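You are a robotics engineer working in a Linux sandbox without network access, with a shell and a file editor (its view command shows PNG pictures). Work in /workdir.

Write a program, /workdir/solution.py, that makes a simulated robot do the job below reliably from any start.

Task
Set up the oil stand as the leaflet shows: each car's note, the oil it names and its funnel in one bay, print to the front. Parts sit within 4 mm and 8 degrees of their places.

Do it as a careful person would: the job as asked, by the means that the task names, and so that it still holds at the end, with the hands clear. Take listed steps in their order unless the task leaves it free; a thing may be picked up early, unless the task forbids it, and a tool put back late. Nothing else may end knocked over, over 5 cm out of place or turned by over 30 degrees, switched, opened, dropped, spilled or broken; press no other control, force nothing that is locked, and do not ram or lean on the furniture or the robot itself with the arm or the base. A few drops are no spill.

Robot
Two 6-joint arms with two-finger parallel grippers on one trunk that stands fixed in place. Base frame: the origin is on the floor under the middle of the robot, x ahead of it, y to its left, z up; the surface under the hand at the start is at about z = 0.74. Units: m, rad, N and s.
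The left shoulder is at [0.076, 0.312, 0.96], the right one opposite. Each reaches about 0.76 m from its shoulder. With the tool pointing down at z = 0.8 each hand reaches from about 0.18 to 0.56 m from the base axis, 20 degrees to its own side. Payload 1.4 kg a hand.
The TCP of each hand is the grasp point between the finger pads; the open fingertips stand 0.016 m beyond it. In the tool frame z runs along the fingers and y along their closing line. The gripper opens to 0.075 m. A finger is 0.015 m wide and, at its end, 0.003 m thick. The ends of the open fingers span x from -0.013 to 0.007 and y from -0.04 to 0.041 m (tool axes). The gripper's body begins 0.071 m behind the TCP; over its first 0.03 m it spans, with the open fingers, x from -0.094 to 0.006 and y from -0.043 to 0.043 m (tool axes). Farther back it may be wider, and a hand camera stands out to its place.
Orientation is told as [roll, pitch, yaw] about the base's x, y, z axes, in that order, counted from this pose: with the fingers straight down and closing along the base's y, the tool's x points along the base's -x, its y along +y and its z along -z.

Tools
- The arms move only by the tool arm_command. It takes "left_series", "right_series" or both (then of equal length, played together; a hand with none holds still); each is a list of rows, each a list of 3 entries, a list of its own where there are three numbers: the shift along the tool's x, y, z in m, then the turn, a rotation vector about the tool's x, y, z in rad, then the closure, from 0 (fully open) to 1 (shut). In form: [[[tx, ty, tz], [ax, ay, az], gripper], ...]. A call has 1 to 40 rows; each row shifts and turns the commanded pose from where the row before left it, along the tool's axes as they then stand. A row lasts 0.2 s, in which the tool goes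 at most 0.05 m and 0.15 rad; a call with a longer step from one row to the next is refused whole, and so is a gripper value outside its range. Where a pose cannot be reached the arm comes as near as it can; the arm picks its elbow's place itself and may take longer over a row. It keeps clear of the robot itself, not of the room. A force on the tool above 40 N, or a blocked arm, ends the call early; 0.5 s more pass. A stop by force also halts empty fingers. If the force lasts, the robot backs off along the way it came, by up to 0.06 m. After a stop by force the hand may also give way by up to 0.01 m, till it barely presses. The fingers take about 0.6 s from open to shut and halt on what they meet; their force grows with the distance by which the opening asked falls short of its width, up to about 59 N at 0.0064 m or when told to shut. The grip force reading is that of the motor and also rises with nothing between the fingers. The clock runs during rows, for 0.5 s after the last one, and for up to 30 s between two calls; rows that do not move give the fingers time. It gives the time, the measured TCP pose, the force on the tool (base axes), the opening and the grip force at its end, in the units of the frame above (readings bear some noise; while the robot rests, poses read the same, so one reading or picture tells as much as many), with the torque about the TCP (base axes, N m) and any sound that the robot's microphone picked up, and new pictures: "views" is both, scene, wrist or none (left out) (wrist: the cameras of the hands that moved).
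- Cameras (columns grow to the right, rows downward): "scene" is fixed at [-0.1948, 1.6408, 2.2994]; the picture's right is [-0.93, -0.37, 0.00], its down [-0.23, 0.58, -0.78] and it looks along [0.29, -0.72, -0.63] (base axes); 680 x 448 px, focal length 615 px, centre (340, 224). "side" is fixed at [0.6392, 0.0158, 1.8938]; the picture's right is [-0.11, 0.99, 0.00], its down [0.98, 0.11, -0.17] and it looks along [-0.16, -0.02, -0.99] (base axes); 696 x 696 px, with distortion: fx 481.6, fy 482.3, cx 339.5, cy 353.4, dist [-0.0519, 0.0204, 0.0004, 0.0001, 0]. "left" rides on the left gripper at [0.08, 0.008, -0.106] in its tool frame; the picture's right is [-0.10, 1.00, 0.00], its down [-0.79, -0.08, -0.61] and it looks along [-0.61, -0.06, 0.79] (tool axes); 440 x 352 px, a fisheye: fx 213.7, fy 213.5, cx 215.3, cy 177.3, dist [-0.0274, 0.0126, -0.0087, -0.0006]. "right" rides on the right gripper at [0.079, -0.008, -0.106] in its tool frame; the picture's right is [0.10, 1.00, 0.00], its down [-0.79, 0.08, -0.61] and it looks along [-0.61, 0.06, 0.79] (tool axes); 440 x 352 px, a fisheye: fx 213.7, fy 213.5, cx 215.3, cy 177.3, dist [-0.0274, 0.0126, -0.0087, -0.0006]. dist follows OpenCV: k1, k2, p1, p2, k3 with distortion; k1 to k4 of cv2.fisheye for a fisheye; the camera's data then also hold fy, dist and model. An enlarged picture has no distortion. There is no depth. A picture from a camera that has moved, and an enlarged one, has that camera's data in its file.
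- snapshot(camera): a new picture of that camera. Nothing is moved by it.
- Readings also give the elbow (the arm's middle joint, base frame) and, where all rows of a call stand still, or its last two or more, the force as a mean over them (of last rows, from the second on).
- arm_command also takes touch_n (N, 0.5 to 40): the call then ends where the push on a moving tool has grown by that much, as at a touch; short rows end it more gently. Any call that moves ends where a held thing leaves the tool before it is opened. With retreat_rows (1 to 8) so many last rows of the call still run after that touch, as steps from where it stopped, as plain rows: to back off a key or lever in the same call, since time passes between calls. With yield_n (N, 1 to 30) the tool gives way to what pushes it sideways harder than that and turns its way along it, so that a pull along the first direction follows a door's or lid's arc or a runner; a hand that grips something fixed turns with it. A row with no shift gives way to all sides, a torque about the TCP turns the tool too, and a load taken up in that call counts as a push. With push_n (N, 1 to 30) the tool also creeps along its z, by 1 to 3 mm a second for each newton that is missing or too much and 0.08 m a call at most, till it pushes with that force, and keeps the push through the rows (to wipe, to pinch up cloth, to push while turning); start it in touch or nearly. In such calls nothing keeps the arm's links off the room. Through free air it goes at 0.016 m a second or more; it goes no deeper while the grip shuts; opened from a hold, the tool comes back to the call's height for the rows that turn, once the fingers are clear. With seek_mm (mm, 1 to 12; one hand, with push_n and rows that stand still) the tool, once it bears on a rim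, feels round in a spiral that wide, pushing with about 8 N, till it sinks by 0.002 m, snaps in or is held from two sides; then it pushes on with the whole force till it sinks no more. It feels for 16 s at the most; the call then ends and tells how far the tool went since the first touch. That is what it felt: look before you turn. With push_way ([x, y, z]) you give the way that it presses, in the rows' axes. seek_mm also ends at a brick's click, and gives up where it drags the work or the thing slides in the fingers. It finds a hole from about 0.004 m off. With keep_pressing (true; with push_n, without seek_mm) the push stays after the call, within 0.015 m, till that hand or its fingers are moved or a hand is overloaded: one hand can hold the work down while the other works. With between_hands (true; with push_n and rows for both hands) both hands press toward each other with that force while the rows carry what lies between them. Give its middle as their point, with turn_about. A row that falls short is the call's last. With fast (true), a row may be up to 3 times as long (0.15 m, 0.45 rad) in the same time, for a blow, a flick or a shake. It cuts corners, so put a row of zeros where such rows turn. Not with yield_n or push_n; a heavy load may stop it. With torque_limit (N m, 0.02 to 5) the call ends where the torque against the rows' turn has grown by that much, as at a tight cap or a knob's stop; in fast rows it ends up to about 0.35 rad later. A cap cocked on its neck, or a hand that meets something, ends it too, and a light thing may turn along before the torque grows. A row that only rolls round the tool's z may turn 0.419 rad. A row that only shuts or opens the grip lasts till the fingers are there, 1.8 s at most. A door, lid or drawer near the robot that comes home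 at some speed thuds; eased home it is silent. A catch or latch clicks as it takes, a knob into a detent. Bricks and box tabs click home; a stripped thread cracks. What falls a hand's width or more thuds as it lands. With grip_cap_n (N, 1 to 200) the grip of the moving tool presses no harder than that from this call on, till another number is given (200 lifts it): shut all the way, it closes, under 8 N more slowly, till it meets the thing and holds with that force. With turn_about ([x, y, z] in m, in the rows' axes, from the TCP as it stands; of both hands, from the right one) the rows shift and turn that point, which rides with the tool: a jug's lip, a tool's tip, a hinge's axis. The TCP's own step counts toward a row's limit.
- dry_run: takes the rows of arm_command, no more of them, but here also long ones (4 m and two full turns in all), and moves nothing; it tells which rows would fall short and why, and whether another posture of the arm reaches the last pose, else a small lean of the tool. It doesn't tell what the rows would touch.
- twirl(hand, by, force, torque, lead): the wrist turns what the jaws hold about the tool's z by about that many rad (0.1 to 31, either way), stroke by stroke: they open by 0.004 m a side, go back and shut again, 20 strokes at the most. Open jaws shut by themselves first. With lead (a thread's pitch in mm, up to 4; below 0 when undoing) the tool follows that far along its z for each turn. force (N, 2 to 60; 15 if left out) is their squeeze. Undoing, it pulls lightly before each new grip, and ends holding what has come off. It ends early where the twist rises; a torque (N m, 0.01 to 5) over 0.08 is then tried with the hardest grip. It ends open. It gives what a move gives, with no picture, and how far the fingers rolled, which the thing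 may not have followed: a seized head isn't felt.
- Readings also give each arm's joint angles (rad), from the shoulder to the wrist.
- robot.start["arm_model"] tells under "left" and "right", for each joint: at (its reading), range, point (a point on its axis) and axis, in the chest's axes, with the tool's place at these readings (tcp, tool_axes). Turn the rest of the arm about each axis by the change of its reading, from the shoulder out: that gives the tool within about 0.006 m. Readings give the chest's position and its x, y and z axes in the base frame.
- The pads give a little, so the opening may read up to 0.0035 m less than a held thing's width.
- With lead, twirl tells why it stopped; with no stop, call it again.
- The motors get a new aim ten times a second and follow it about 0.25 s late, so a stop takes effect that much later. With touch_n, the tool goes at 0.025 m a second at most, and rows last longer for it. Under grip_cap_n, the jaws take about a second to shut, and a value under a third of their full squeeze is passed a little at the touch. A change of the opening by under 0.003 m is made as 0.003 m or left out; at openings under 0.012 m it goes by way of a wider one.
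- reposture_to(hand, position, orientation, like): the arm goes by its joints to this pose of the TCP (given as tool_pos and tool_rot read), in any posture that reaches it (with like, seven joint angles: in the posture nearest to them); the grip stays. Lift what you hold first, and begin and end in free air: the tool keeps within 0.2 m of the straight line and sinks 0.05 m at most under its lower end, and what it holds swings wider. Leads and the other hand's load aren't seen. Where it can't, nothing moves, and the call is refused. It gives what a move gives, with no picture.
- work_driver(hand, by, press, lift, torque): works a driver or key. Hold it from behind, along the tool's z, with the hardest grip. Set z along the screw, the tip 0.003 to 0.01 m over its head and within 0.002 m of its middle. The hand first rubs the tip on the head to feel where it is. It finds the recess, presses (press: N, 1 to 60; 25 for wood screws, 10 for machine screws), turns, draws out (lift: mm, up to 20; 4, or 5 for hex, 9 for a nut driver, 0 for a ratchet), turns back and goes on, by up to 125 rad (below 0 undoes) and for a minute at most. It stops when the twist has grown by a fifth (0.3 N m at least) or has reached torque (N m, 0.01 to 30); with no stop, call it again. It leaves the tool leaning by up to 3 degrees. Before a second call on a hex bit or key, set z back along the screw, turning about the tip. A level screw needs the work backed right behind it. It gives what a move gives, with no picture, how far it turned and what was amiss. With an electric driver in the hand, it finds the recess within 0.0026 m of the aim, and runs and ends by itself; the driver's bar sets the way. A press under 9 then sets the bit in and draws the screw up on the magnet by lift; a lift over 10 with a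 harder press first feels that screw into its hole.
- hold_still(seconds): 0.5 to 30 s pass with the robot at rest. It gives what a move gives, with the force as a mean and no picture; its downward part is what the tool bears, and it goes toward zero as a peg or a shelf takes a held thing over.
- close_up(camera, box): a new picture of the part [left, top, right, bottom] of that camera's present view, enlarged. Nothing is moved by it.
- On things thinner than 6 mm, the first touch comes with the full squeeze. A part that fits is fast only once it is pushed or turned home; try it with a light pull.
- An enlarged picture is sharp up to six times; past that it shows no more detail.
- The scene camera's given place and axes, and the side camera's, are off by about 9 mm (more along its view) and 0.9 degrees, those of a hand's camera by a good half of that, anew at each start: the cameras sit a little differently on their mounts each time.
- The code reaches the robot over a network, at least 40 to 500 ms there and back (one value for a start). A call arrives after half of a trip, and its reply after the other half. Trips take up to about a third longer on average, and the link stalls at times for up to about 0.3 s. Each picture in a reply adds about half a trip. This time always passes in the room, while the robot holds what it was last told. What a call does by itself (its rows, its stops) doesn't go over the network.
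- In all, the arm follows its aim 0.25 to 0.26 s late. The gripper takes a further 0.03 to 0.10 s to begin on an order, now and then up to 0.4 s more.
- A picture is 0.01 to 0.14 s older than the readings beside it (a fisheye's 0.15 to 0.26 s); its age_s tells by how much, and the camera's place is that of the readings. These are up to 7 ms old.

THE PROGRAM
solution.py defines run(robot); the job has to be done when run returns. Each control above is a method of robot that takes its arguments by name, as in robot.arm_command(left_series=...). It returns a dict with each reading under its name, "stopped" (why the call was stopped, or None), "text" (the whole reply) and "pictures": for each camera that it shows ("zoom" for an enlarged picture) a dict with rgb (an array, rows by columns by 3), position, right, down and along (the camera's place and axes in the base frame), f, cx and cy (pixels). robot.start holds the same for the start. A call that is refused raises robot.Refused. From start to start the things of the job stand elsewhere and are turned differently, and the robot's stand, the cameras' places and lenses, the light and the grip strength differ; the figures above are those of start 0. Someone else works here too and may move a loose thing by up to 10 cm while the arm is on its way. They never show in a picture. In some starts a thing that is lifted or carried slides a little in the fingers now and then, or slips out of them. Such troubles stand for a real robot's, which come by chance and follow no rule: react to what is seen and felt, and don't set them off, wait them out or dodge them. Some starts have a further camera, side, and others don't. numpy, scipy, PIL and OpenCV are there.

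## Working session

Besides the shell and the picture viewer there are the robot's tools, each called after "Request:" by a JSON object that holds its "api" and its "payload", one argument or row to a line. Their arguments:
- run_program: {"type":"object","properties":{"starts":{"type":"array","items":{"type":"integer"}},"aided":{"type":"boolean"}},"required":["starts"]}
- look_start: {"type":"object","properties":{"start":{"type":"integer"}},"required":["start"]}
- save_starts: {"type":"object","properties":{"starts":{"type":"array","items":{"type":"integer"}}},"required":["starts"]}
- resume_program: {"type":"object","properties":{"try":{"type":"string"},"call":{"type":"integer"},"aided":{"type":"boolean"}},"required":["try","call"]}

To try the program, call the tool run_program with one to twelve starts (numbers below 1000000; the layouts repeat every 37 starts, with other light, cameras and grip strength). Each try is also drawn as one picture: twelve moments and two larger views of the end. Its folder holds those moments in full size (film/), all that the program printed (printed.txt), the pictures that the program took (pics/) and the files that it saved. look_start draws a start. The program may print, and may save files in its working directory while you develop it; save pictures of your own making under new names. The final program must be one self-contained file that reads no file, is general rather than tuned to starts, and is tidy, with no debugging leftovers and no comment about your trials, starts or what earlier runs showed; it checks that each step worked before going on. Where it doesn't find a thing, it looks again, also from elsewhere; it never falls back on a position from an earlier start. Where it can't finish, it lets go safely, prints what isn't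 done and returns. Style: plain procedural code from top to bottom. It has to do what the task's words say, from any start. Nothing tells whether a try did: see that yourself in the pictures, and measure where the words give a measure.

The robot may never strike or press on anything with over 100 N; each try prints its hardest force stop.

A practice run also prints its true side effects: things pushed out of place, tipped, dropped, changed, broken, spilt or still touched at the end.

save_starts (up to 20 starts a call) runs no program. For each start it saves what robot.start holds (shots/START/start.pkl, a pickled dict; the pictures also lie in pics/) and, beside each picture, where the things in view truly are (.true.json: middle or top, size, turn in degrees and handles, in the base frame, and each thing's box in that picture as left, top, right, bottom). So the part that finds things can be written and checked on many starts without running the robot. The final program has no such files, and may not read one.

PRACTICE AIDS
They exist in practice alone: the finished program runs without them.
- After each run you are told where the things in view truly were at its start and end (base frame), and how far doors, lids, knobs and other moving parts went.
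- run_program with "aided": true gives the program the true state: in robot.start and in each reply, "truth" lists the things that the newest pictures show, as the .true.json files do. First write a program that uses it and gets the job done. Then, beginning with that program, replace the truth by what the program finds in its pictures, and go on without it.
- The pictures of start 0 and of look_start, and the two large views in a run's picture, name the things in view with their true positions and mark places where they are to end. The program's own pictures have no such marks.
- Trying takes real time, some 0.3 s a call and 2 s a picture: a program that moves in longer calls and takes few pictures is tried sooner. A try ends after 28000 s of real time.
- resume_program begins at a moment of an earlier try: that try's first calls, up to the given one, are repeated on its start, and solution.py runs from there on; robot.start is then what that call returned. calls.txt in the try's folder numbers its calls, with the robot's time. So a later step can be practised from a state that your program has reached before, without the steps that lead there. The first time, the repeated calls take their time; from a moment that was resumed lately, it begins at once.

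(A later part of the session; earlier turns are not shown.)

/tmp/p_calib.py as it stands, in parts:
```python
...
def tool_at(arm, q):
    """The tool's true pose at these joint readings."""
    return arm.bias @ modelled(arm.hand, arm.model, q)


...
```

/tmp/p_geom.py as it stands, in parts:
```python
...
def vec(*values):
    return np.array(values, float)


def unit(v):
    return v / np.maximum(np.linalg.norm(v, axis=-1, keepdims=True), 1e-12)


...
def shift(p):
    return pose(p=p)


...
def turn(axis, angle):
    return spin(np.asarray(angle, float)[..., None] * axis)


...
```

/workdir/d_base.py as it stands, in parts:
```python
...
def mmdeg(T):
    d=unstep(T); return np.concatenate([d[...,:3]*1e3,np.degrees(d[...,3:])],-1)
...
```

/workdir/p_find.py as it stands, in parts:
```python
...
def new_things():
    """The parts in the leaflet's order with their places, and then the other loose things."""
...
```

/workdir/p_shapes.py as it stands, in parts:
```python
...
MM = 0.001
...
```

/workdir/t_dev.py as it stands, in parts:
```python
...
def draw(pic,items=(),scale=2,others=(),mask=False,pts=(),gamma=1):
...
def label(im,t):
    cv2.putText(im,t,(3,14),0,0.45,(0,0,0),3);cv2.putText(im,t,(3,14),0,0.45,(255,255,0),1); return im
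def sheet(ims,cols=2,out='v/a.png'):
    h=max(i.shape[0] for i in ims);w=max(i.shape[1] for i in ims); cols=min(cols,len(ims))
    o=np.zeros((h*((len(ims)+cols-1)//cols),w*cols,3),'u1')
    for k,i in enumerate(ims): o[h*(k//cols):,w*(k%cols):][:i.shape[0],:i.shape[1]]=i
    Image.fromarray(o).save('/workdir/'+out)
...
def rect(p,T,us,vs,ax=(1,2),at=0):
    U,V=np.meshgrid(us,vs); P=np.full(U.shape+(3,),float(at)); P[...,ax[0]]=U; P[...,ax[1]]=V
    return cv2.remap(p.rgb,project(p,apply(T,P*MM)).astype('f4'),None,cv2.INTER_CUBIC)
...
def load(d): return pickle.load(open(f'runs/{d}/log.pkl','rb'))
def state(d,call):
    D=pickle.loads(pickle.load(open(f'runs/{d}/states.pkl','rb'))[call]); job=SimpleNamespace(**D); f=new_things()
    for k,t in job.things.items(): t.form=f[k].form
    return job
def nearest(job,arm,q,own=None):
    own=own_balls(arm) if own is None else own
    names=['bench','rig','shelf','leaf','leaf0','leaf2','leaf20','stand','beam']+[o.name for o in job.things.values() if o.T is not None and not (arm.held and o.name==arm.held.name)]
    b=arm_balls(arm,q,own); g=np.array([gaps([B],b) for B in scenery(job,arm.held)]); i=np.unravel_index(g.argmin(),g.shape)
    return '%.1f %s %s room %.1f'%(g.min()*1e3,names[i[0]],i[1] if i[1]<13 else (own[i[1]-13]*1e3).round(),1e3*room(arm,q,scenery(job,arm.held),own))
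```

```bash
cd /workdir && cat t_dev.py t_edit.py t5.py; ls runs; ls
```

```text
import pickle,glob,json,time,sys
from PIL import Image
np.set_printoptions(precision=2,suppress=True,linewidth=170)
def draw(pic,items=(),scale=2,others=(),mask=False,pts=(),gamma=1):
    im=cv2.resize(pic.rgb,None,fx=scale,fy=scale,interpolation=cv2.INTER_CUBIC)
    if gamma!=1: im=((im/255.)**gamma*255).astype('u1')
    if mask:
        m=cv2.resize(pic.free,im.shape[1::-1],interpolation=cv2.INTER_NEAREST); im[m==0,2]=np.maximum(im[m==0,2],110)
    def dots(uv,col,r=13):
        for u in uv: cv2.circle(im,tuple(np.round(((u+.5)*scale-.5)*16).astype(int).tolist()),r,col,-1,cv2.LINE_AA,4)
    for form,T,col in items: dots(seen_edges(pic,form,T,others)[1],col)
    for P,col in pts: dots(project(pic,P),col,20)
    return im
def label(im,t):
    cv2.putText(im,t,(3,14),0,0.45,(0,0,0),3);cv2.putText(im,t,(3,14),0,0.45,(255,255,0),1); return im
def sheet(ims,cols=2,out='v/a.png'):
    h=max(i.shape[0] for i in ims);w=max(i.shape[1] for i in ims); cols=min(cols,len(ims))
    o=np.zeros((h*((len(ims)+cols-1)//cols),w*cols,3),'u1')
    for k,i in enumerate(ims): o[h*(k//cols):,w*(k%cols):][:i.shape[0],:i.shape[1]]=i
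    Image.fromarray(o).save('/workdir/'+out)
def mmdeg(T):
    d=unstep(T); return np.concatenate([d[...,:3]*1e3,np.degrees(d[...,3:])],-1)
def true_things(tr,S=None):
    if S is None:
        n=tr['orange oil note']['centre']; S=vec(n[0]+0.0255,n[1]-0.215,0.74)
    out={}
    for name,t in tr.items():
        c=vec(*t['centre'])-S; w=name.split()
        if name=='drip tray': k='drip tray'
        elif name=='funnel rail': k='funnel rail'
        elif w[-1]=='note': k=w[0]+' note'
        elif name.endswith('oil bottle'): k=w[1]+' bottle'
        elif w[-1]=='funnel': k=w[1]+' funnel'
        else: continue
        if w[-1]=='funnel':
            sx=0.04*(1 if t['yaw']>90 else -1)*0; ax=unit(vec(0,-0.987,0.16)); T=shift([c[0],-0.163,0.0055])@turn(X,np.pi/2-0.16)@turn(Z,np.pi+(0.3 if t['yaw']>90 else -0.3))
        else: T=shift(c-t['size'][2]/2*Z)@turn(Z,np.radians(t['yaw']+90))
        out[k]=T
    out['note rack']=shift([-.0255,.215,0]); out['red bottle']=shift([.21,.262,0])
    return out,S
def box_pts(T,s,n=40):
    P=[]
    for ax in range(3):
        for a in (-1,1):
            for b in (-1,1):
                q=np.zeros((n,3)); q[:,ax]=np.linspace(-1,1,n); q[:,(ax+1)%3]=a; q[:,(ax+2)%3]=b; P.append(s[:3]+q*s[3:6])
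    return apply(T,np.vstack(P))
def surveys(): return [(d,pickle.load(open(d,'rb'))) for d in sorted(glob.glob('runs/01[12]_start*/survey.pkl'))]
def rect(p,T,us,vs,ax=(1,2),at=0):
    U,V=np.meshgrid(us,vs); P=np.full(U.shape+(3,),float(at)); P[...,ax[0]]=U; P[...,ax[1]]=V
    return cv2.remap(p.rgb,project(p,apply(T,P*MM)).astype('f4'),None,cv2.INTER_CUBIC)
def job_of(D):
    job=SimpleNamespace(arms=D['arms'],things=new_things(),surveyed=True); job.trunk=trunk_pose(job); return job
def ideal(s):
    import truthlib
    tt,S=true_things(truthlib.truth(s)); st=truthlib.start(s)
    job=SimpleNamespace(arms={h:new_arm(st,h) for h in SIDE},things=new_things(),surveyed=True,trunk=shift(-S))
    for a in job.arms.values(): a.model[:3]=AHEAD-S
    for k,T in tt.items(): job.things[k].T=T
    if len(tt)<13: print('missing',set(job.things)-set(tt))
    return job,S
def gdesc(thing,G):
    return 'yaw %.0f lean %.0f y %.0f'%(np.degrees(np.arctan2(-G[0,1],G[1,1])),np.degrees(np.arcsin(-G[2,0])),apply(G,vec(0,0,.016)[None])[0,1]*1e3)
def why(job,t,T,opening,sel=None):
    K=HANDLING[t.kind]; names=['bench','rig','shelf','leaf','leaf0','leaf2','leaf20','stand','beam']+[o.name for o in job.things.values() if o.T is not None and o is not t]
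    for arm in job.arms.values():
        tools=T@K.grasps; h=clear_height(t,T)
        q,sl=joints_for(arm,np.array([tools,tools@shift(-STAND_OFF*Z),shift(h*Z)@tools]))
        for k in range(len(tools)):
            if sel and not sel(K.grasps[k],k): continue
            if sl[:,k].min()<-.15: continue
            b=arm_balls(arm,q[:,k],hand_balls(opening)); g=np.array([gaps([B],b) for B in scenery(job,t)]); tip=np.r_[np.zeros(13,bool),hand_balls(opening)[:,2]>-.025]
            out=''
            for m in (tip,~tip):
                gg=np.where(m,g,1); i=np.unravel_index(gg.argmin(),gg.shape); out+=' | %.1f %s w%d %s'%(gg.min()*1e3,names[i[0]],i[1],i[2] if i[2]<13 else (hand_balls(opening)[i[2]-13]*1e3).round())
            print(arm.hand[0],gdesc(t,K.grasps[k]),'slack',sl[:,k],np.degrees(q[0,k]).round(),out)
def all_surveys():
    out=[]
    for d,D in surveys():
        job=job_of(D); job.pics=D['pics']
        for k,T in true_things(D['truth'])[0].items(): job.things[k].T=T
        out.append((d,job))
    for d in sorted(glob.glob('runs/*/surveyed.pkl')): out.append((d,SimpleNamespace(**pickle.load(open(d,'rb')))))
    return out
def logs(p,c):
    r,g,b=np.moveaxis(np.log(c/p.bench+.05),-1,0); return np.stack([r-g,b-g,g],-1)
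def scene(poses):
    job=SimpleNamespace(things=new_things(),trunk=shift(-AHEAD),searching=False)
    for k,T in poses.items(): job.things[k].T=T
    return job
def cen(t,T): p=apply(T,t.form['skin']); return ((p.min(0)+p.max(0))/2*1e3).round(1)
def load(d): return pickle.load(open(f'runs/{d}/log.pkl','rb'))
def state(d,call):
    D=pickle.loads(pickle.load(open(f'runs/{d}/states.pkl','rb'))[call]); job=SimpleNamespace(**D); f=new_things()
    for k,t in job.things.items(): t.form=f[k].form
    return job
def nearest(job,arm,q,own=None):
    own=own_balls(arm) if own is None else own
    names=['bench','rig','shelf','leaf','leaf0','leaf2','leaf20','stand','beam']+[o.name for o in job.things.values() if o.T is not None and not (arm.held and o.name==arm.held.name)]
    b=arm_balls(arm,q,own); g=np.array([gaps([B],b) for B in scenery(job,arm.held)]); i=np.unravel_index(g.argmin(),g.shape)
    return '%.1f %s %s room %.1f'%(g.min()*1e3,names[i[0]],i[1] if i[1]<13 else (own[i[1]-13]*1e3).round(),1e3*room(arm,q,scenery(job,arm.held),own))
def edit(f,*pairs):
    f='/workdir/'+f; s=open(f).read()
    for a,b in pairs:
        assert s.count(a)==1,(f,a,s.count(a))
        s=s.replace(a,b)
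    open(f,'w').write(s)
def swap(f,a,b,new):
    f='/workdir/'+f; s=open(f).read(); i=s.index(a); j=s.index(b,i+1) if b else len(s)
    open(f,'w').write(s[:i]+new+s[j:])
# offline: whole sequence with routes
def tag(m):
    t=m.thing
    k='twist' if m.hold is TWISTING else 'drag' if m.hold is DRAGGING else 'stop' if not in_holder(t,m.target) else 'set'
    return '%s:%s/%s%.1f'%(t.name[:2]+t.kind[0],k,m.arm.hand[0],m.cost)
def go(job,arm,q):
    t0=time.time(); r=route(job,arm,q); arm.q=q; dt=time.time()-t0
    return 'X' if r is None else '%d%s'%(len(r),'(%.0fs)'%dt if dt>2.5 else '')
for s in map(int,sys.argv[1:]) if len(sys.argv)>1 else range(37):
    job,S=ideal(s); job.searching=False; out=[]; t0=time.time()
    for a in job.arms.values(): a.q=parked_joints(a)
    for t in job.things.values():
        if t.goal is None: continue
        for n in range(8):
            far,ang=apart(t.T,t.goal)
            if far<.005 and ang<(.05 if t.kind=='funnel' else .25): break
            m=next_move(job,t); o=tag(m)
            if not np.isfinite(m.cost): out.append(o); break
            arm,th,h=m.arm,m.thing,m.hold; r=[]
            for a in job.arms.values():
                if a is not arm and np.abs(a.q-parked_joints(a)).max()>.01: r.append('p'+go(job,a,parked_joints(a)))
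            arm.width=h.wide; r.append(go(job,arm,joints_for(arm,th.T@m.grasp@shift(-STAND_OFF*Z))[0]))
            if h.settings:
                arm.held=th; th.in_hand=inv(m.grasp); arm.width=h.width
                arm.q=joints_for(arm,shift(clear_height(th,h,th.T)*Z)@th.T@m.grasp)[0]
                r.append(go(job,arm,joints_for(arm,shift(clear_height(th,h,m.target)*Z)@m.target@m.grasp)[0])); arm.held=None
            arm.width=h.release; arm.q=joints_for(arm,m.target@m.grasp@shift(-STAND_OFF*Z))[0]
            th.T=m.target; out.append(o+'['+','.join(r)+']')
        t.T=t.goal
    print(s,' '.join(out),'%.0fs'%(time.time()-t0),flush=True)
003_start0
004_start2
005_start17
005_start22
005_start36
005_start8
007_start2
007_start27
007_start6
008_start0
009_start2
009_start6
010_start0
010_start1
011_start0
012_start1
012_start16
012_start17
012_start24
012_start27
012_start3
012_start40
012_start7
013_start0
013_start2
014_start2
015_start2
016_start2
017_start2
018_start0
018_start2
019_start2
020_start2
021_start17
022_start17
022_start2
023_start17
024_start17
025_start17
__pycache__
d_a.py
d_b.py
d_base.py
d_r.py
d_rr.py
d_survey.py
ex1.py
ex2.py
ex3.py
ex4.py
ex5.py
ex_base.py
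fitstand.py
handview.py
kin0.py
mk
mont.py
old_grasp.py
p_calib.py
p_find.py
p_geom.py
p_grasp.py
p_job.py
p_move.py
p_plan.py
p_shapes.py
p_vision.py
piclib.py
pics
pr
res
runs
shots
solution.py
start0
t1.py
t10.py
t11.py
t12.py
t2.py
t3.py
t4.py
t5.py
t6.py
t7.py
t8.py
t9.py
t9b.py
t_dev.py
t_edit.py
t_run.py
truthlib.py
v
```

```bash
cd /workdir && ./pr 025_start17 | tail -62 && cat > t4.py <<'EOF'
L=load('025_start17')
ims=[]
for i,(tag,name,T,T0,pic,poses,tr) in enumerate(L):
    if 'note' in name: print(i,tag,name,pic.n)
seen=set()
f=new_things()
for i,(tag,name,T,T0,pic,poses,tr) in enumerate(L):
    if 'note' in name and pic.n not in seen:
        seen.add(pic.n); ims.append(label(draw(pic,[],1.5),'%d %s %d'%(i,tag,pic.n)))
sheet(ims[:9],3)
EOF
./mk t4.py
```

```text
SETBACK the blue bottle does not go into its place
286 875 in hand blue bottle m 0.54/0.65/150 at [153 178.1 89.6] r [-0.3 -0.8 15.8] d [0 0.2 -0.1 0.2 -0.1 -0.1] stand 0.00 true [153.5 176 88.] yaw -73 tilt 1
288 880 hover blue bottle miss [-0.2 -0.2 -0.6] [0.3 0.1 0.3] w 29.1 F [2.4 -0.2 -2.4] g 40
289 881 in hand blue bottle m 0.55/0.66/151 at [148.8 174.7 79.6] r [0.3 0.4 16.] d [-0.5 0.1 0.4 0 0.3 -0.1] stand 0.00 true [149.5 175 77.] yaw -73 tilt 2
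293 890 hover blue bottle miss [0.4 -0.4 2.5] [-0.2 -0.3 -0.1] w 29.1 F [4.2 0.3 -1.7] g 40
294 892 bottom blue bottle miss [0.1 0.1 1.9] [-0.3 -0.4 0.2] w 29.1 F [-2.4 0.3 -1.3] g 41
298 898 find blue bottle m 0.46/0.64/176 at [148.3 175 74.8] r [-0.3 -0.4 16.4] true [149.5 174 73.] yaw -73 tilt 0
PLAN call 298 blue bottle set cost 0.4 left yaw -60 lean 32 y -4 to [-10.5 0 10.4 0 0 0.]
301 905 pre-grasp blue bottle m 0.58/0.58/181 at [148.1 175.7 74.7] r [-0.3 -0.4 20.2] true [149.5 174 73.] yaw -73 tilt 0
305 913 gripped blue bottle miss [-0.6 0.6 0.5] [0.2 0 0.] w 29.3 F [-1.2 0.8 1.5] g 42
307 916 in hand blue bottle m 0.46/0.53/154 at [147.5 175.4 93.] r [-0.7 0.3 19.8] d [-1 0.5 0.7 0.8 -0 -0.2] stand 0.78 true [148.5 174 91.] yaw -73 tilt 1
310 932 in hand blue bottle m 0.47/0.49/135 at [-8.2 0.1 125.] r [0.9 0.7 -1.7] d [-2.2 0.1 2 0.9 1.2 1.5] stand 0.72 true [-8.5 -0 124.] yaw -93 tilt 1
313 939 hover blue bottle miss [-0 -0.3 1.3] [0 -0 -0.2] w 29.1 F [-0.4 0 -2.5] g 40
314 940 in hand blue bottle m 0.52/0.52/130 at [-9.6 0 110.1] r [1.1 0.1 -1.1] d [-1.4 -0.4 1.3 0.2 1 1.] stand 0.74 true [-10.5 1 110.] yaw -91 tilt 0
315 943 hover blue bottle miss [-0.3 -0.1 -0.5] [-0 0 0.1] w 29.1 F [-0.9 0 -3.2] g 41
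316 945 down 0 blue bottle miss [0.5 -0.3 10.1] [-0 -0 0.] w 29.1 F [0.7 -0.3 -1.5] g 41
317 946 bottom blue bottle miss [0.4 -0.1 -0.2] [-0 -0.1 0.] w 29.1 F [-0.8 0 -1.] g 41
321 952 find blue bottle m 0.50/0.50/124 at [-10.4 0.1 83.6] r [-0.8 -0.8 -0.5] true [-10.5 -1 83.] yaw -90 tilt 0
PLAN call 321 green bottle set cost 1.7 right yaw -40 lean 48 y -4 to [-10.5 -78 10.4 0 0 0.]
325 969 pre-grasp green bottle m 0.60/0.60/162 at [199.4 -360.4 72.9] r [0 0 93.8] true [199.5 -359 73.] yaw 5 tilt 0
328 976 gripped green bottle miss [0.4 -0.7 -1.8] [-0.4 0.3 -0.5] w 29.4 F [-1.3 0.3 0.4] g 42
330 979 in hand green bottle m 0.55/0.55/143 at [199.4 -360.7 89.5] r [-0.3 1.8 93.8] d [-2.5 0.7 1 0.1 1.3 -0.3] stand 0.50 true [198.5 -359 89.] yaw 5 tilt 0
333 992 in hand green bottle m 0.45/0.48/132 at [-7.8 -72.8 124.1] r [0.8 0.9 0.8] d [-0.8 0.1 3 -0.6 0.9 -0.3] stand 0.00 true [-9.5 -73 125.] yaw -89 tilt 1
337 1002 hover green bottle miss [0.1 0 -0.6] [-0.1 0.1 -0.3] w 29.4 F [0.2 0.2 -1.9] g 42
338 1003 in hand green bottle m 0.41/0.50/143 at [-10.6 -78.9 108.7] r [0.1 0.5 -0.8] d [-0.6 -0.2 1.3 0.4 0.4 0.3] stand 0.88 true [-12.5 -77 109.] yaw -90 tilt 2
342 1012 hover green bottle miss [-0.4 0.1 -1.8] [0.1 -0.1 -0.1] w 29.4 F [0.5 -0.6 -2.4] g 42
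343 1014 down 0 green bottle miss [1.4 -0.6 11.3] [-0 -0.1 -0.1] w 29.4 F [0.3 0.2 -2.7] g 42
344 1016 bottom green bottle miss [0.2 0.1 0.6] [-0.1 -0.1 -0.] w 29.4 F [0.8 2.3 1.] g 42
348 1022 find green bottle m 0.45/0.57/134 at [-10.4 -78.2 83.2] r [-1.6 -1.8 0.8] true [-9.5 -79 83.] yaw -88 tilt 0
PLAN call 348 orange note set cost 0.5 left yaw 90 lean -20 y 11 to [-60.5 78 10.4 0 -6.5 0.]
352 1036 pre-grasp orange note m 0.36/0.77/25 at [-27.1 215.8 26.2] r [-0.2 -0.3 0.2] true [-25.5 215 28.] yaw -90 tilt 0
355 1042 gripped orange note miss [1.3 -0.5 -1.] [-0.2 -0.1 0.1] w 1.4 F [0.1 -0.5 0.9] g 31
357 1045 in hand orange note m 0.68/0.79/27 at [-28.5 215.5 57.6] r [0.2 -1.8 -1.1] d [-0.2 0.7 1 1.2 -0.4 1.7] stand 0.85 true [-28.5 215 60.] yaw -90 tilt 1
359 1051 in hand orange note m 0.04/0.31/26 at [-64.2 78.4 66.3] r [0.6 -6.2 -0.5] d [-0.3 -0.3 0.5 -0.2 -0.7 0.5] stand 0.74 true [-64.5 78 70.] yaw -89 tilt 5
363 1061 hover orange note miss [-0.5 0.2 -0.8] [-0.1 0.2 0.1] w 1.4 F [0.3 -0.1 0.4] g 30
364 1062 in hand orange note m 0.21/0.25/25 at [-68.8 80.6 54.4] r [-5.4 -4.6 -9.4] d [-1.7 0.5 0.5 -5.3 -3.6 7.5] stand 0.75 true [-64.5 78 60.] yaw -90 tilt 10
365 1065 hover orange note miss [-0.1 -0.1 0.5] [0 0.1 0.1] w 1.4 F [0.3 -0.7 -0.6] g 31
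366 1067 down 0 orange note miss [0.5 0.1 6.6] [-0.2 0.1 -0.1] w 1.4 F [-1 0.6 3.6] g 30
367 1068 bottom orange note miss [0.7 -0.7 -1.8] [-0.2 -0.2 -0.2] w 1.4 F [-0.6 -0.6 0.3] g 30
368 1072 level orange note miss [1.3 2.2 0.3] [-1.3 -0.4 -0.6] w 1.4 F [-0.2 -0.8 -0.1] g 30
372 1078 find orange note m 0.24/0.34/80 at [-248.4 107.7 24.] r [-0 -0 -0.1] true [-62.5 79 34.] yaw -90 tilt 6
375 1091 find orange note m 0.23/0.66/35 at [304.8 244.4 24.] r [-0 -0 -155.4] true [-62.5 79 34.] yaw -90 tilt 6
377 1098 find orange note m 0.14/0.21/76 at [-36.1 73 42.8] r [-8.4 -1.2 15.5] true [-62.5 79 34.] yaw -90 tilt 6
379 1105 find orange note m 0.11/0.33/126 at [-58.2 76.9 38.6] r [0.4 -12.5 -0.7] true [-62.5 79 34.] yaw -90 tilt 6
381 1113 find orange note m 0.12/0.34/169 at [-59.3 76.5 35.1] r [-7.7 -10.6 1.8] true [-62.5 79 34.] yaw -90 tilt 6
384 1129 find orange note m 0.13/0.35/194 at [-62.8 77 34.8] r [-7.1 -2.6 1.1] true [-62.5 79 34.] yaw -90 tilt 6
387 1143 find orange note m 0.09/0.33/234 at [-62.2 77.9 32.5] r [-2.9 -4.6 0.7] true [-62.5 79 34.] yaw -90 tilt 6
390 1156 find orange note m 0.11/0.35/293 at [-62.4 78 35.4] r [-3.5 -3.5 1.] true [-62.5 79 34.] yaw -90 tilt 6
394 1175 find orange note m 0.14/0.38/317 at [-62.3 78 35.2] r [-3.4 -3.1 1.2] true [-62.5 79 34.] yaw -90 tilt 6
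SETBACK the orange note is not to be found
403 1201 find orange note m 0.09/0.80/21 at [232.4 237.6 24.] r [-0 0 128.9] true [-62.5 79 34.] yaw -90 tilt 6
406 1212 find orange note m 0.05/0.18/49 at [-47 85.4 42.2] r [-6.9 -6.2 13.6] true [-62.5 79 34.] yaw -90 tilt 6
408 1218 find orange note m 0.47/0.59/56 at [306 305.8 24.] r [-0 0 49.7] true [-62.5 79 34.] yaw -90 tilt 6
410 1224 find orange note m 0.18/0.50/84 at [319.6 302.1 24.] r [0 -0 46.3] true [-62.5 79 34.] yaw -90 tilt 6
412 1228 find orange note m 0.15/0.35/189 at [-61.2 80.8 33.2] r [-1.3 -5 -0.6] true [-62.5 79 34.] yaw -90 tilt 6
415 1243 find orange note m 0.23/0.26/54 at [-257.8 78.8 24.] r [-0 0 127.9] true [-62.5 79 34.] yaw -90 tilt 6
418 1257 find orange note m 0.17/0.49/49 at [-281 176 24.] r [-0 -0 136.5] true [-62.5 79 34.] yaw -90 tilt 6
421 1268 find orange note m 0.12/0.23/208 at [1.9 116.7 24.] r [0 -0 -137.5] true [-62.5 79 34.] yaw -90 tilt 6
425 1287 find orange note m 0.07/0.31/309 at [-62 79.7 29.3] r [1.8 -6.6 -1.5] true [-62.5 79 34.] yaw -90 tilt 6
<run_path>.Setback: the orange note is not to be found
During handling of the above exception, another exception occurred:
<run_path>.Setback: the orange note is not to be found
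33 pre-grasp orange note 352
34 in hand orange note 357
35 in hand orange note 359
36 in hand orange note 364
37 find orange note 372
38 find orange note 375
39 find orange note 377
40 find orange note 379
41 find orange note 381
42 find orange note 384
43 find orange note 387
44 find orange note 390
45 find orange note 394
46 find orange note 403
47 find orange note 406
48 find orange note 408
49 find orange note 410
50 find orange note 412
51 find orange note 415
52 find orange note 418
53 find orange note 421
54 find orange note 425
```

View /workdir/v/a.png

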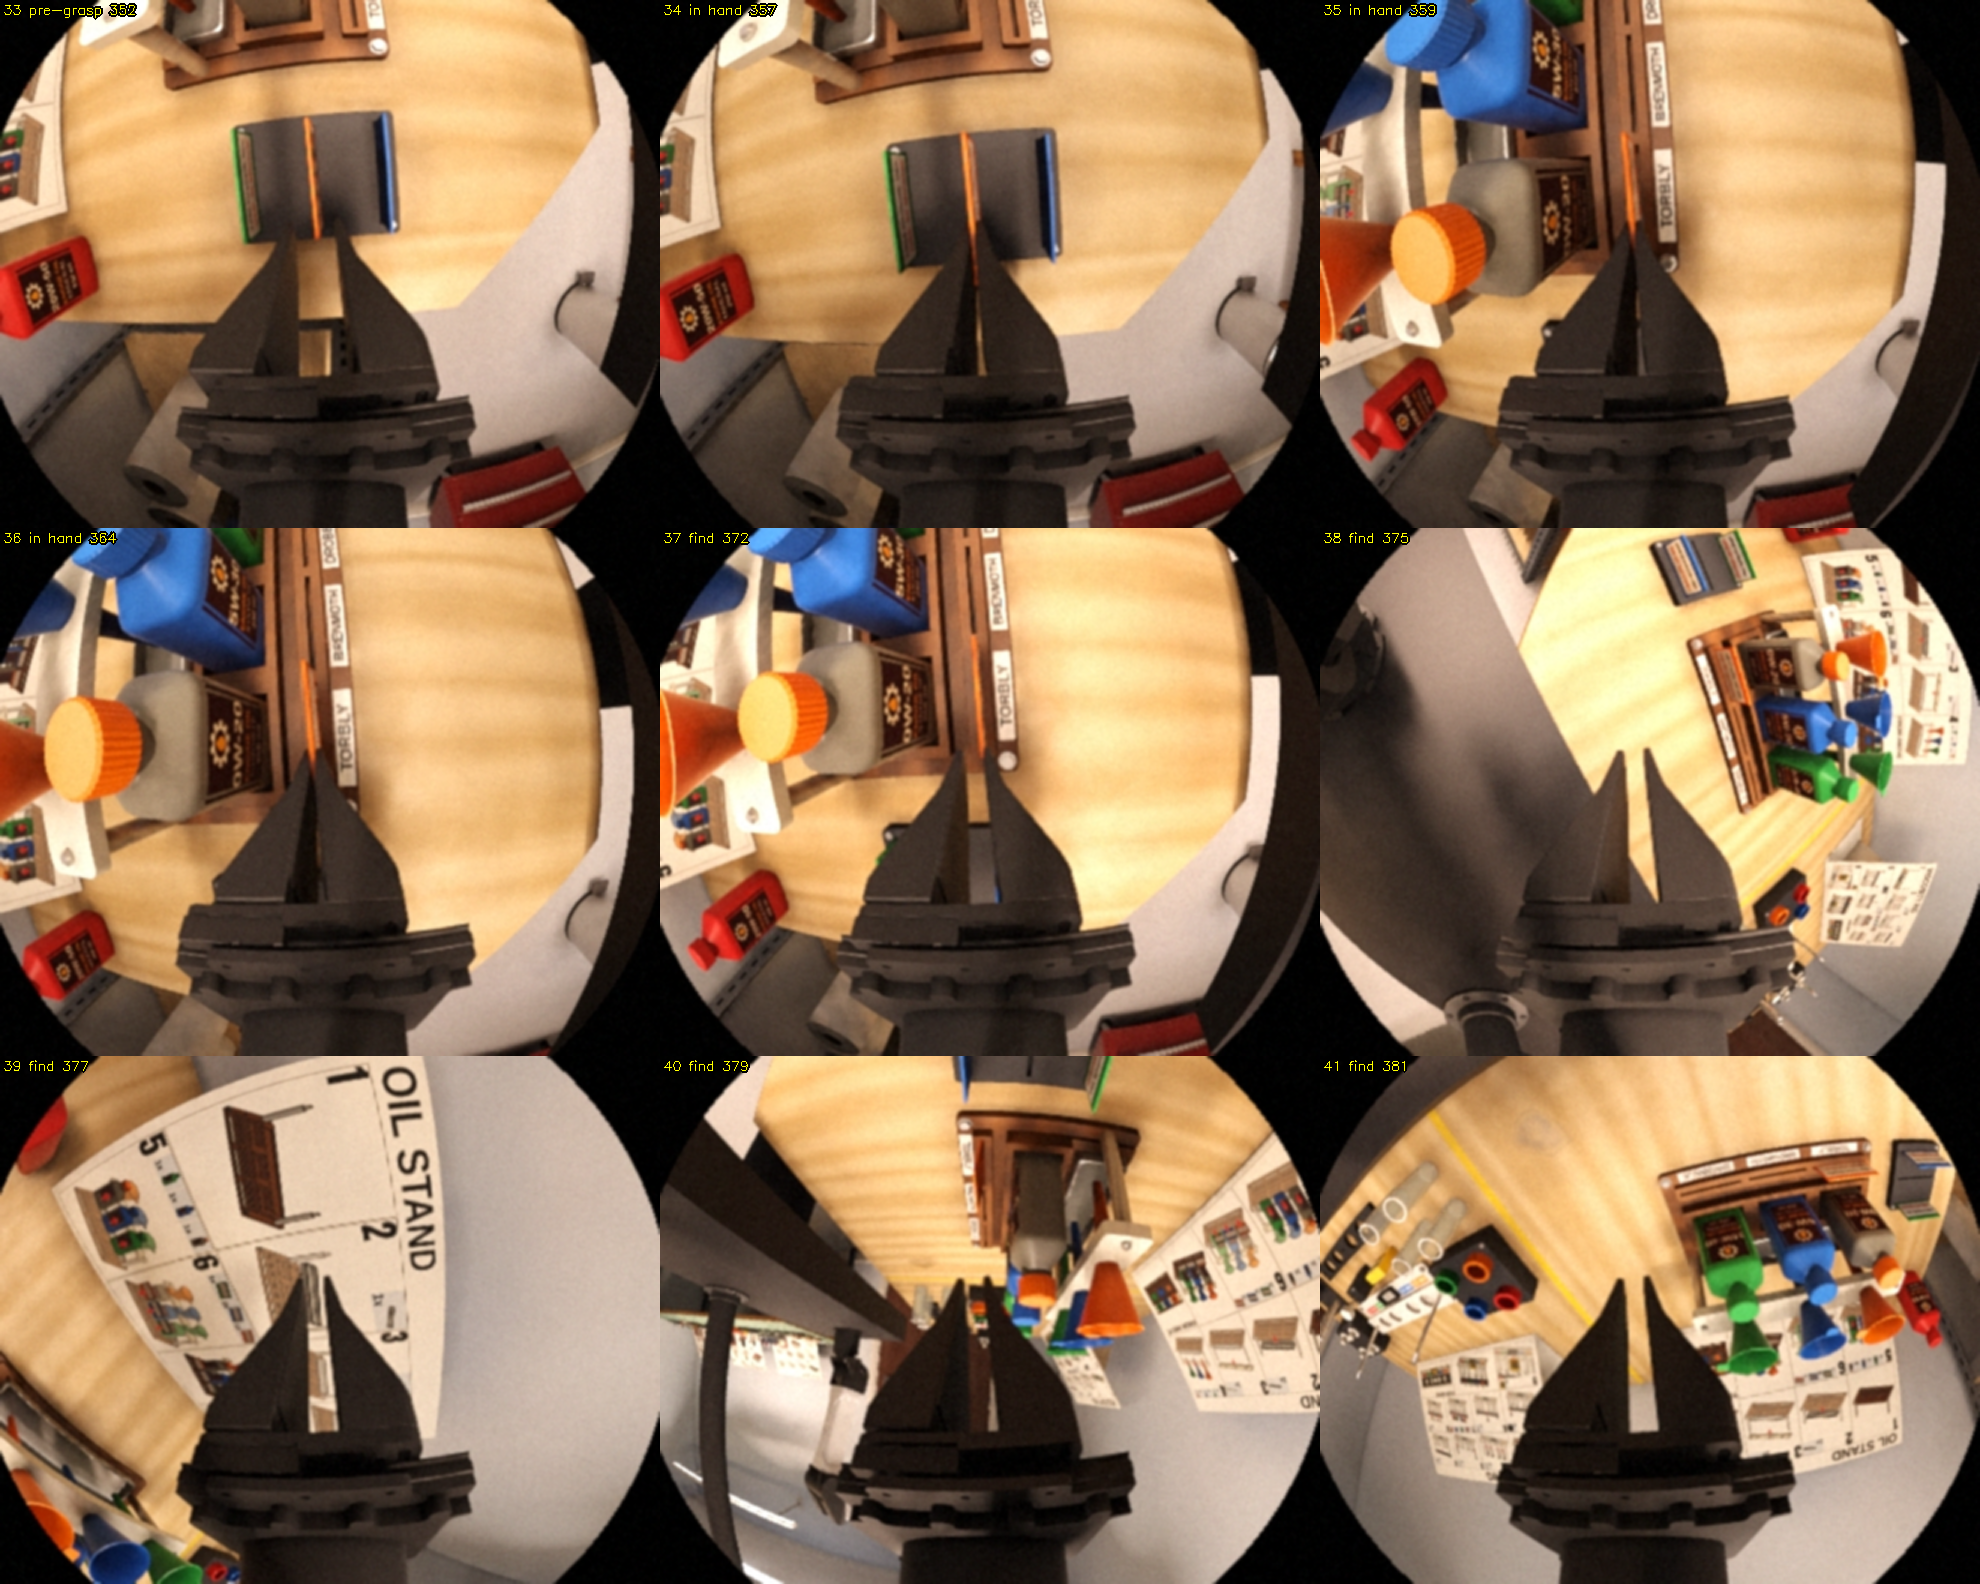

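```bash
cd /workdir && cat > t4.py <<'EOF'
L=load('025_start17')
T=shift(vec(-60.5,79,10.4)*MM)@turn(Y,-np.radians(5.5))
ims=[]
for i in (37,38,40,41,42,43,44,45,47,48,49,50,51,52,53,54):
    pic=L[i][4]
    im=rect(pic,T,np.arange(50,-50,-.25),np.arange(65,-12,-.25),(1,2),-1)
    ims.append(label(im,'%d d %.0f %s'%(i,1e3*np.linalg.norm(pic.T[:3,3]-T[:3,3]),unit(pic.T[:3,3]-T[:3,3]).round(1))))
sheet(ims,4)
EOF
./mk t4.py
```

```text
(no output)
```

View /workdir/v/a.png

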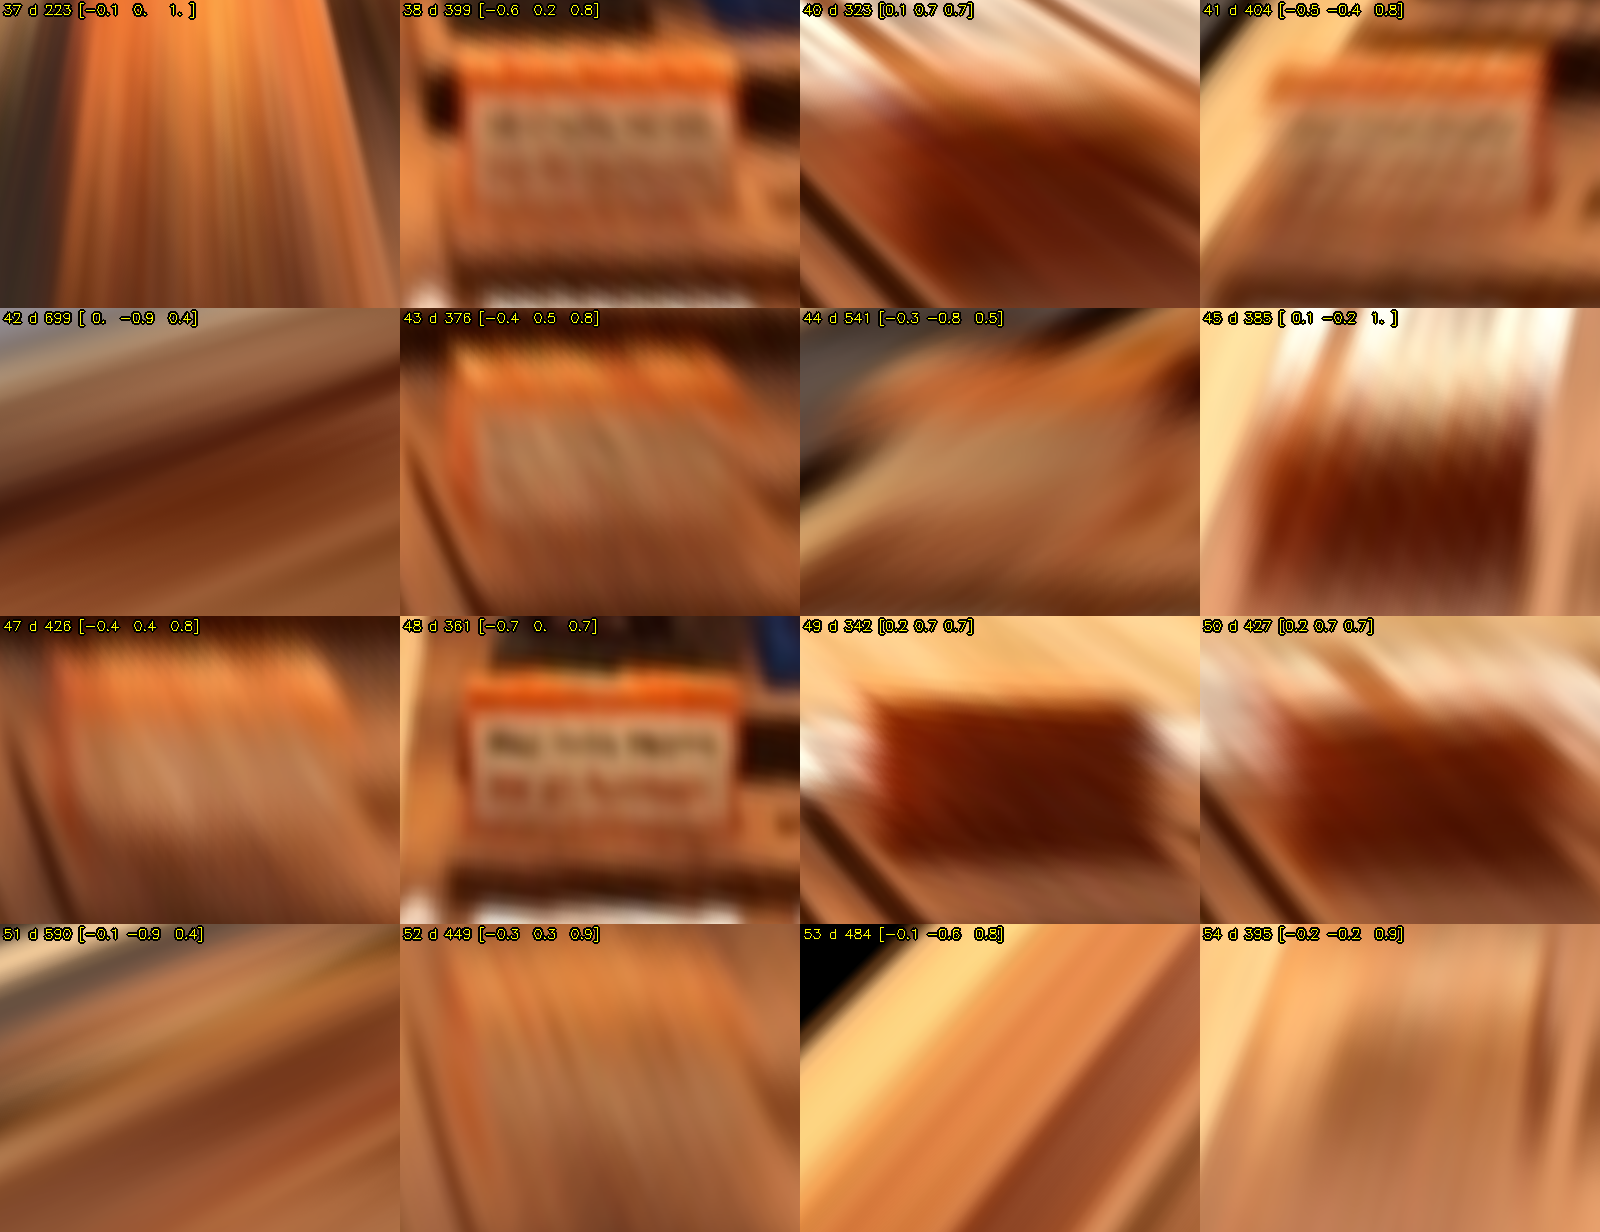

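```bash
cd /workdir && ./pr 025_start17 | sed -n 1,200p | awk '$1>=251 && $1<=286 || /PLAN/' | head -40; cat > t4.py <<'EOF'
L=load('025_start17')
ims=[];seen=set()
for i,(tag,name,T,T0,pic,poses,tr) in enumerate(L):
    if 262<=pic.n<=290 and pic.n not in seen:
        seen.add(pic.n); ims.append(label(draw(pic,[],1.8),'%d %s %d'%(i,tag,pic.n)))
sheet(ims[:4],2)
M=pickle.load(open('runs/025_start17/moves.pkl','rb'))
job=state('025_start17',251)
arm=job.arms['left']; th=job.things['blue bottle']; arm.held=None; th.T=None; arm.width=0.029
for m in M:
    if 262<=m[0]<=286 and m[1]=='left': print(m[0],mmdeg(tool_at(arm,m[4])),nearest(job,arm,m[4]),'| aim',nearest(job,arm,m[2][-1]))
EOF
./mk t4.py; ls runs/025_start17 runs/025_start17/film
```

```text
PLAN call 182 green funnel set cost 1.6 right yaw -110 lean -70 y 11 to [49.5 -78 33 0 0 30.]
PLAN call 208 green funnel twist cost 0.2 left yaw -70 lean 30 y -4 to [49.5 -78 33 0 0 0.]
PLAN call 223 grey bottle set cost 0.9 left yaw -130 lean -16 y 2 to [-10.5 78 10.4 0 0 0.]
251 746 find grey bottle m 0.39/0.48/519 at [-10.5 77.9 83.1] r [0 -0.5 -3.6] true [-10.5 78 83.] yaw -94 tilt 0
PLAN call 251 blue bottle set cost 0.4 left yaw -30 lean 24 y -2 to [-10.5 0 10.4 0 0 0.]
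254 755 pre-grasp blue bottle m 0.39/0.61/178 at [149 174.6 72.9] r [-0 -0 15.6] true [148.5 174 73.] yaw -74 tilt 0
258 764 gripped blue bottle miss [0.7 -0.6 -1.] [-0.1 -0.2 -0.2] w 29.1 F [-2.1 0.3 -0.5] g 40
260 767 in hand blue bottle m 0.56/0.63/152 at [147.7 176.2 91.9] r [-0.3 0 15.7] d [0.8 -0 -1.5 0.3 -0.4 -0.] stand 0.00 true [147.5 175 91.] yaw -73 tilt 1
263 788 in hand blue bottle m 0.44/0.59/151 at [-12.2 0.3 126.] r [-0 -1.1 -0.5] d [1.7 -0.5 -0.2 -0.3 -0.8 0.2] stand 0.79 true [-10.5 -0 126.] yaw -89 tilt 0
267 798 hover blue bottle miss [-0.9 -0.4 2.1] [-0.1 0 -0.1] w 29.1 F [-2 0.6 -0.3] g 41
268 799 in hand blue bottle m 0.48/0.58/150 at [-12.3 -1 113.2] r [-0.3 -0.2 -0.1] d [0.6 -0 -1.5 -0.1 -0.3 -0.] stand 0.79 true [-10.5 -2 112.] yaw -89 tilt 1
272 808 hover blue bottle miss [-2.3 1.3 1.8] [0.1 0.2 0.] w 29.1 F [-3.4 0.3 6.9] g 41
273 810 down 0 blue bottle miss [-5.7 0.5 24.2] [-0.1 0.9 -0.2] w 29.1 F [-6.5 0.9 11.6] g 41
276 823 down 4 blue bottle miss [-5.9 -1.9 23.7] [-1.1 0.3 -0.4] w 29.1 F [-6.5 0.8 8.5] g 41
279 839 down 6 blue bottle miss [-5.6 -3.4 23.5] [-1.5 0.3 -0.7] w 29.1 F [-7.1 1.5 8.7] g 41
282 857 down 8 blue bottle miss [-5.6 -7 23.1] [-2 0.2 -0.9] w 29.0 F [-7.1 0.4 10.] g 41
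286 875 in hand blue bottle m 0.54/0.65/150 at [153 178.1 89.6] r [-0.3 -0.8 15.8] d [0 0.2 -0.1 0.2 -0.1 -0.1] stand 0.00 true [153.5 176 88.] yaw -73 tilt 1
PLAN call 298 blue bottle set cost 0.4 left yaw -60 lean 32 y -4 to [-10.5 0 10.4 0 0 0.]
PLAN call 321 green bottle set cost 1.7 right yaw -40 lean 48 y -4 to [-10.5 -78 10.4 0 0 0.]
PLAN call 348 orange note set cost 0.5 left yaw 90 lean -20 y 11 to [-60.5 78 10.4 0 -6.5 0.]
262 [-11.08   1.24 194.14  41.15 151.11  -7.52] 19.1 blue funnel [-4. 16. 15.  1.] room 19.1 | aim 18.7 blue funnel [-4. 16. 15.  1.] room 18.7
263 [-11.26   0.89 195.    41.09 151.04  -7.74] 19.6 blue funnel [-4. 16. 15.  1.] room 19.6 | aim 18.7 blue funnel [-4. 16. 15.  1.] room 18.7
264 [ -8.48  -0.13 180.48  40.75 151.91  -8.21] 12.4 blue funnel [-10.  17.   5.   3.] room 12.4 | aim 9.1 blue funnel [-4. 16. 15.  1.] room 9.1
265 [ -8.62   0.41 180.39  40.34 152.4   -8.27] 12.6 blue funnel [-10.  17.   5.   3.] room 12.6 | aim 8.5 blue funnel [-7. 16. 10.  2.] room 8.5
266 [-10.54   1.01 179.72  40.57 152.77  -7.95] 14.2 blue funnel [-10.  17.   5.   3.] room 14.2 | aim 7.8 blue funnel [-7. 16. 10.  2.] room 7.8
267 [ -9.08   0.17 180.45  40.67 152.22  -8.12] 13.0 blue funnel [-10.  17.   5.   3.] room 13.0 | aim 5.9 blue funnel [-7. 16. 10.  2.] room 5.9
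268 [ -9.08   0.17 180.45  40.67 152.22  -8.12] 13.0 blue funnel [-10.  17.   5.   3.] room 13.0 | aim 5.9 blue funnel [-7. 16. 10.  2.] room 5.9
269 [ -9.54   1.75 178.92  40.59 152.91  -7.75] 13.2 blue funnel [-10.  17.   5.   3.] room 13.2 | aim 3.9 blue funnel [-10.  17.   5.   3.] room 3.9
270 [ -8.49   0.99 180.04  41.01 152.56  -7.47] 12.4 blue funnel [-10.  17.   5.   3.] room 12.4 | aim 1.6 blue funnel [-10.  17.   5.   3.] room 1.6
271 [ -8.5    1.5  179.62  40.57 152.65  -7.68] 12.5 blue funnel [-10.  17.   5.   3.] room 12.5 | aim -0.5 blue funnel [-10.  17.   5.   3.] room -0.5
272 [ -9.38   2.11 178.54  40.6  152.76  -7.63] 13.1 blue funnel [-10.  17.   5.   3.] room 13.1 | aim -1.6 blue funnel [-10.  17.   5.   3.] room -1.6
273 [-12.71   1.28 174.86  40.98 153.28  -8.24] 14.1 blue funnel [-14.  17.   0.   3.] room 14.1 | aim -8.4 blue funnel [-19.  18.  -6.   4.] room -8.4
275 [-12.88  -1.15 174.85  40.67 152.48  -9.42] 13.9 blue funnel [-14.  17.   0.   3.] room 13.9 | aim -7.0 blue funnel [-14.  17.   0.   3.] room -7.0
276 [-12.89  -1.03 174.35  40.83 152.43  -9.39] 13.8 blue funnel [-14.  17.   0.   3.] room 13.8 | aim -8.9 blue funnel [-19.  18.  -6.   4.] room -8.9
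278 [-12.65  -2.81 174.97  40.77 152.09  -9.76] 13.5 blue funnel [-14.  17.   0.   3.] room 13.5 | aim -7.0 blue funnel [-14.  17.   0.   3.] room -7.0
279 [-12.58  -2.53 174.12  41.04 152.18 -10.  ] 13.1 blue funnel [-14.  17.   0.   3.] room 13.1 | aim -8.9 blue funnel [-19.  18.  -6.   4.] room -8.9
281 [-12.97  -6.54 174.46  40.97 152.   -10.54] 13.2 blue funnel [-14.  17.   0.   3.] room 13.2 | aim -7.0 blue funnel [-14.  17.   0.   3.] room -7.0
282 [-12.6   -6.21 173.78  41.25 151.9  -10.76] 12.6 blue funnel [-14.  17.   0.   3.] room 12.6 | aim -8.9 blue funnel [-19.  18.  -6.   4.] room -8.9
283 [-12.6   -6.21 173.78  41.25 151.9  -10.76] 12.6 blue funnel [-14.  17.   0.   3.] room 12.6 | aim -9.0 blue funnel [-19.  18.  -6.   4.] room -9.0
284 [ -3.8  -10.73 188.02  40.84 150.65 -11.44] 9.0 blue funnel [-4. 16. 15.  1.] room 9.0 | aim 10.9 blue funnel [-1. 16. 15.  1.] room 10.9
285 [154.85 179.97 158.48  19.34 155.6   -3.28] 30.0 bench 0 room 30.0 | aim 30.0 bench 0 room 30.0
286 [154.85 179.97 158.48  19.34 155.6   -3.28] 30.0 bench 0 room 30.0 | aim 30.0 bench 0 room 30.0
runs/025_start17:
calls.txt
film
film.png
log.pkl
moves.pkl
pics
printed.txt
solution.py
states.pkl
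survey_pics.pkl

runs/025_start17/film:
00_262s.png
01_317s.png
02_354s.png
03_426s.png
04_503s.png
05_561s.png
06_660s.png
07_737s.png
08_878s.png
09_1035s.png
10_1150s.png
11_1308s.png
```

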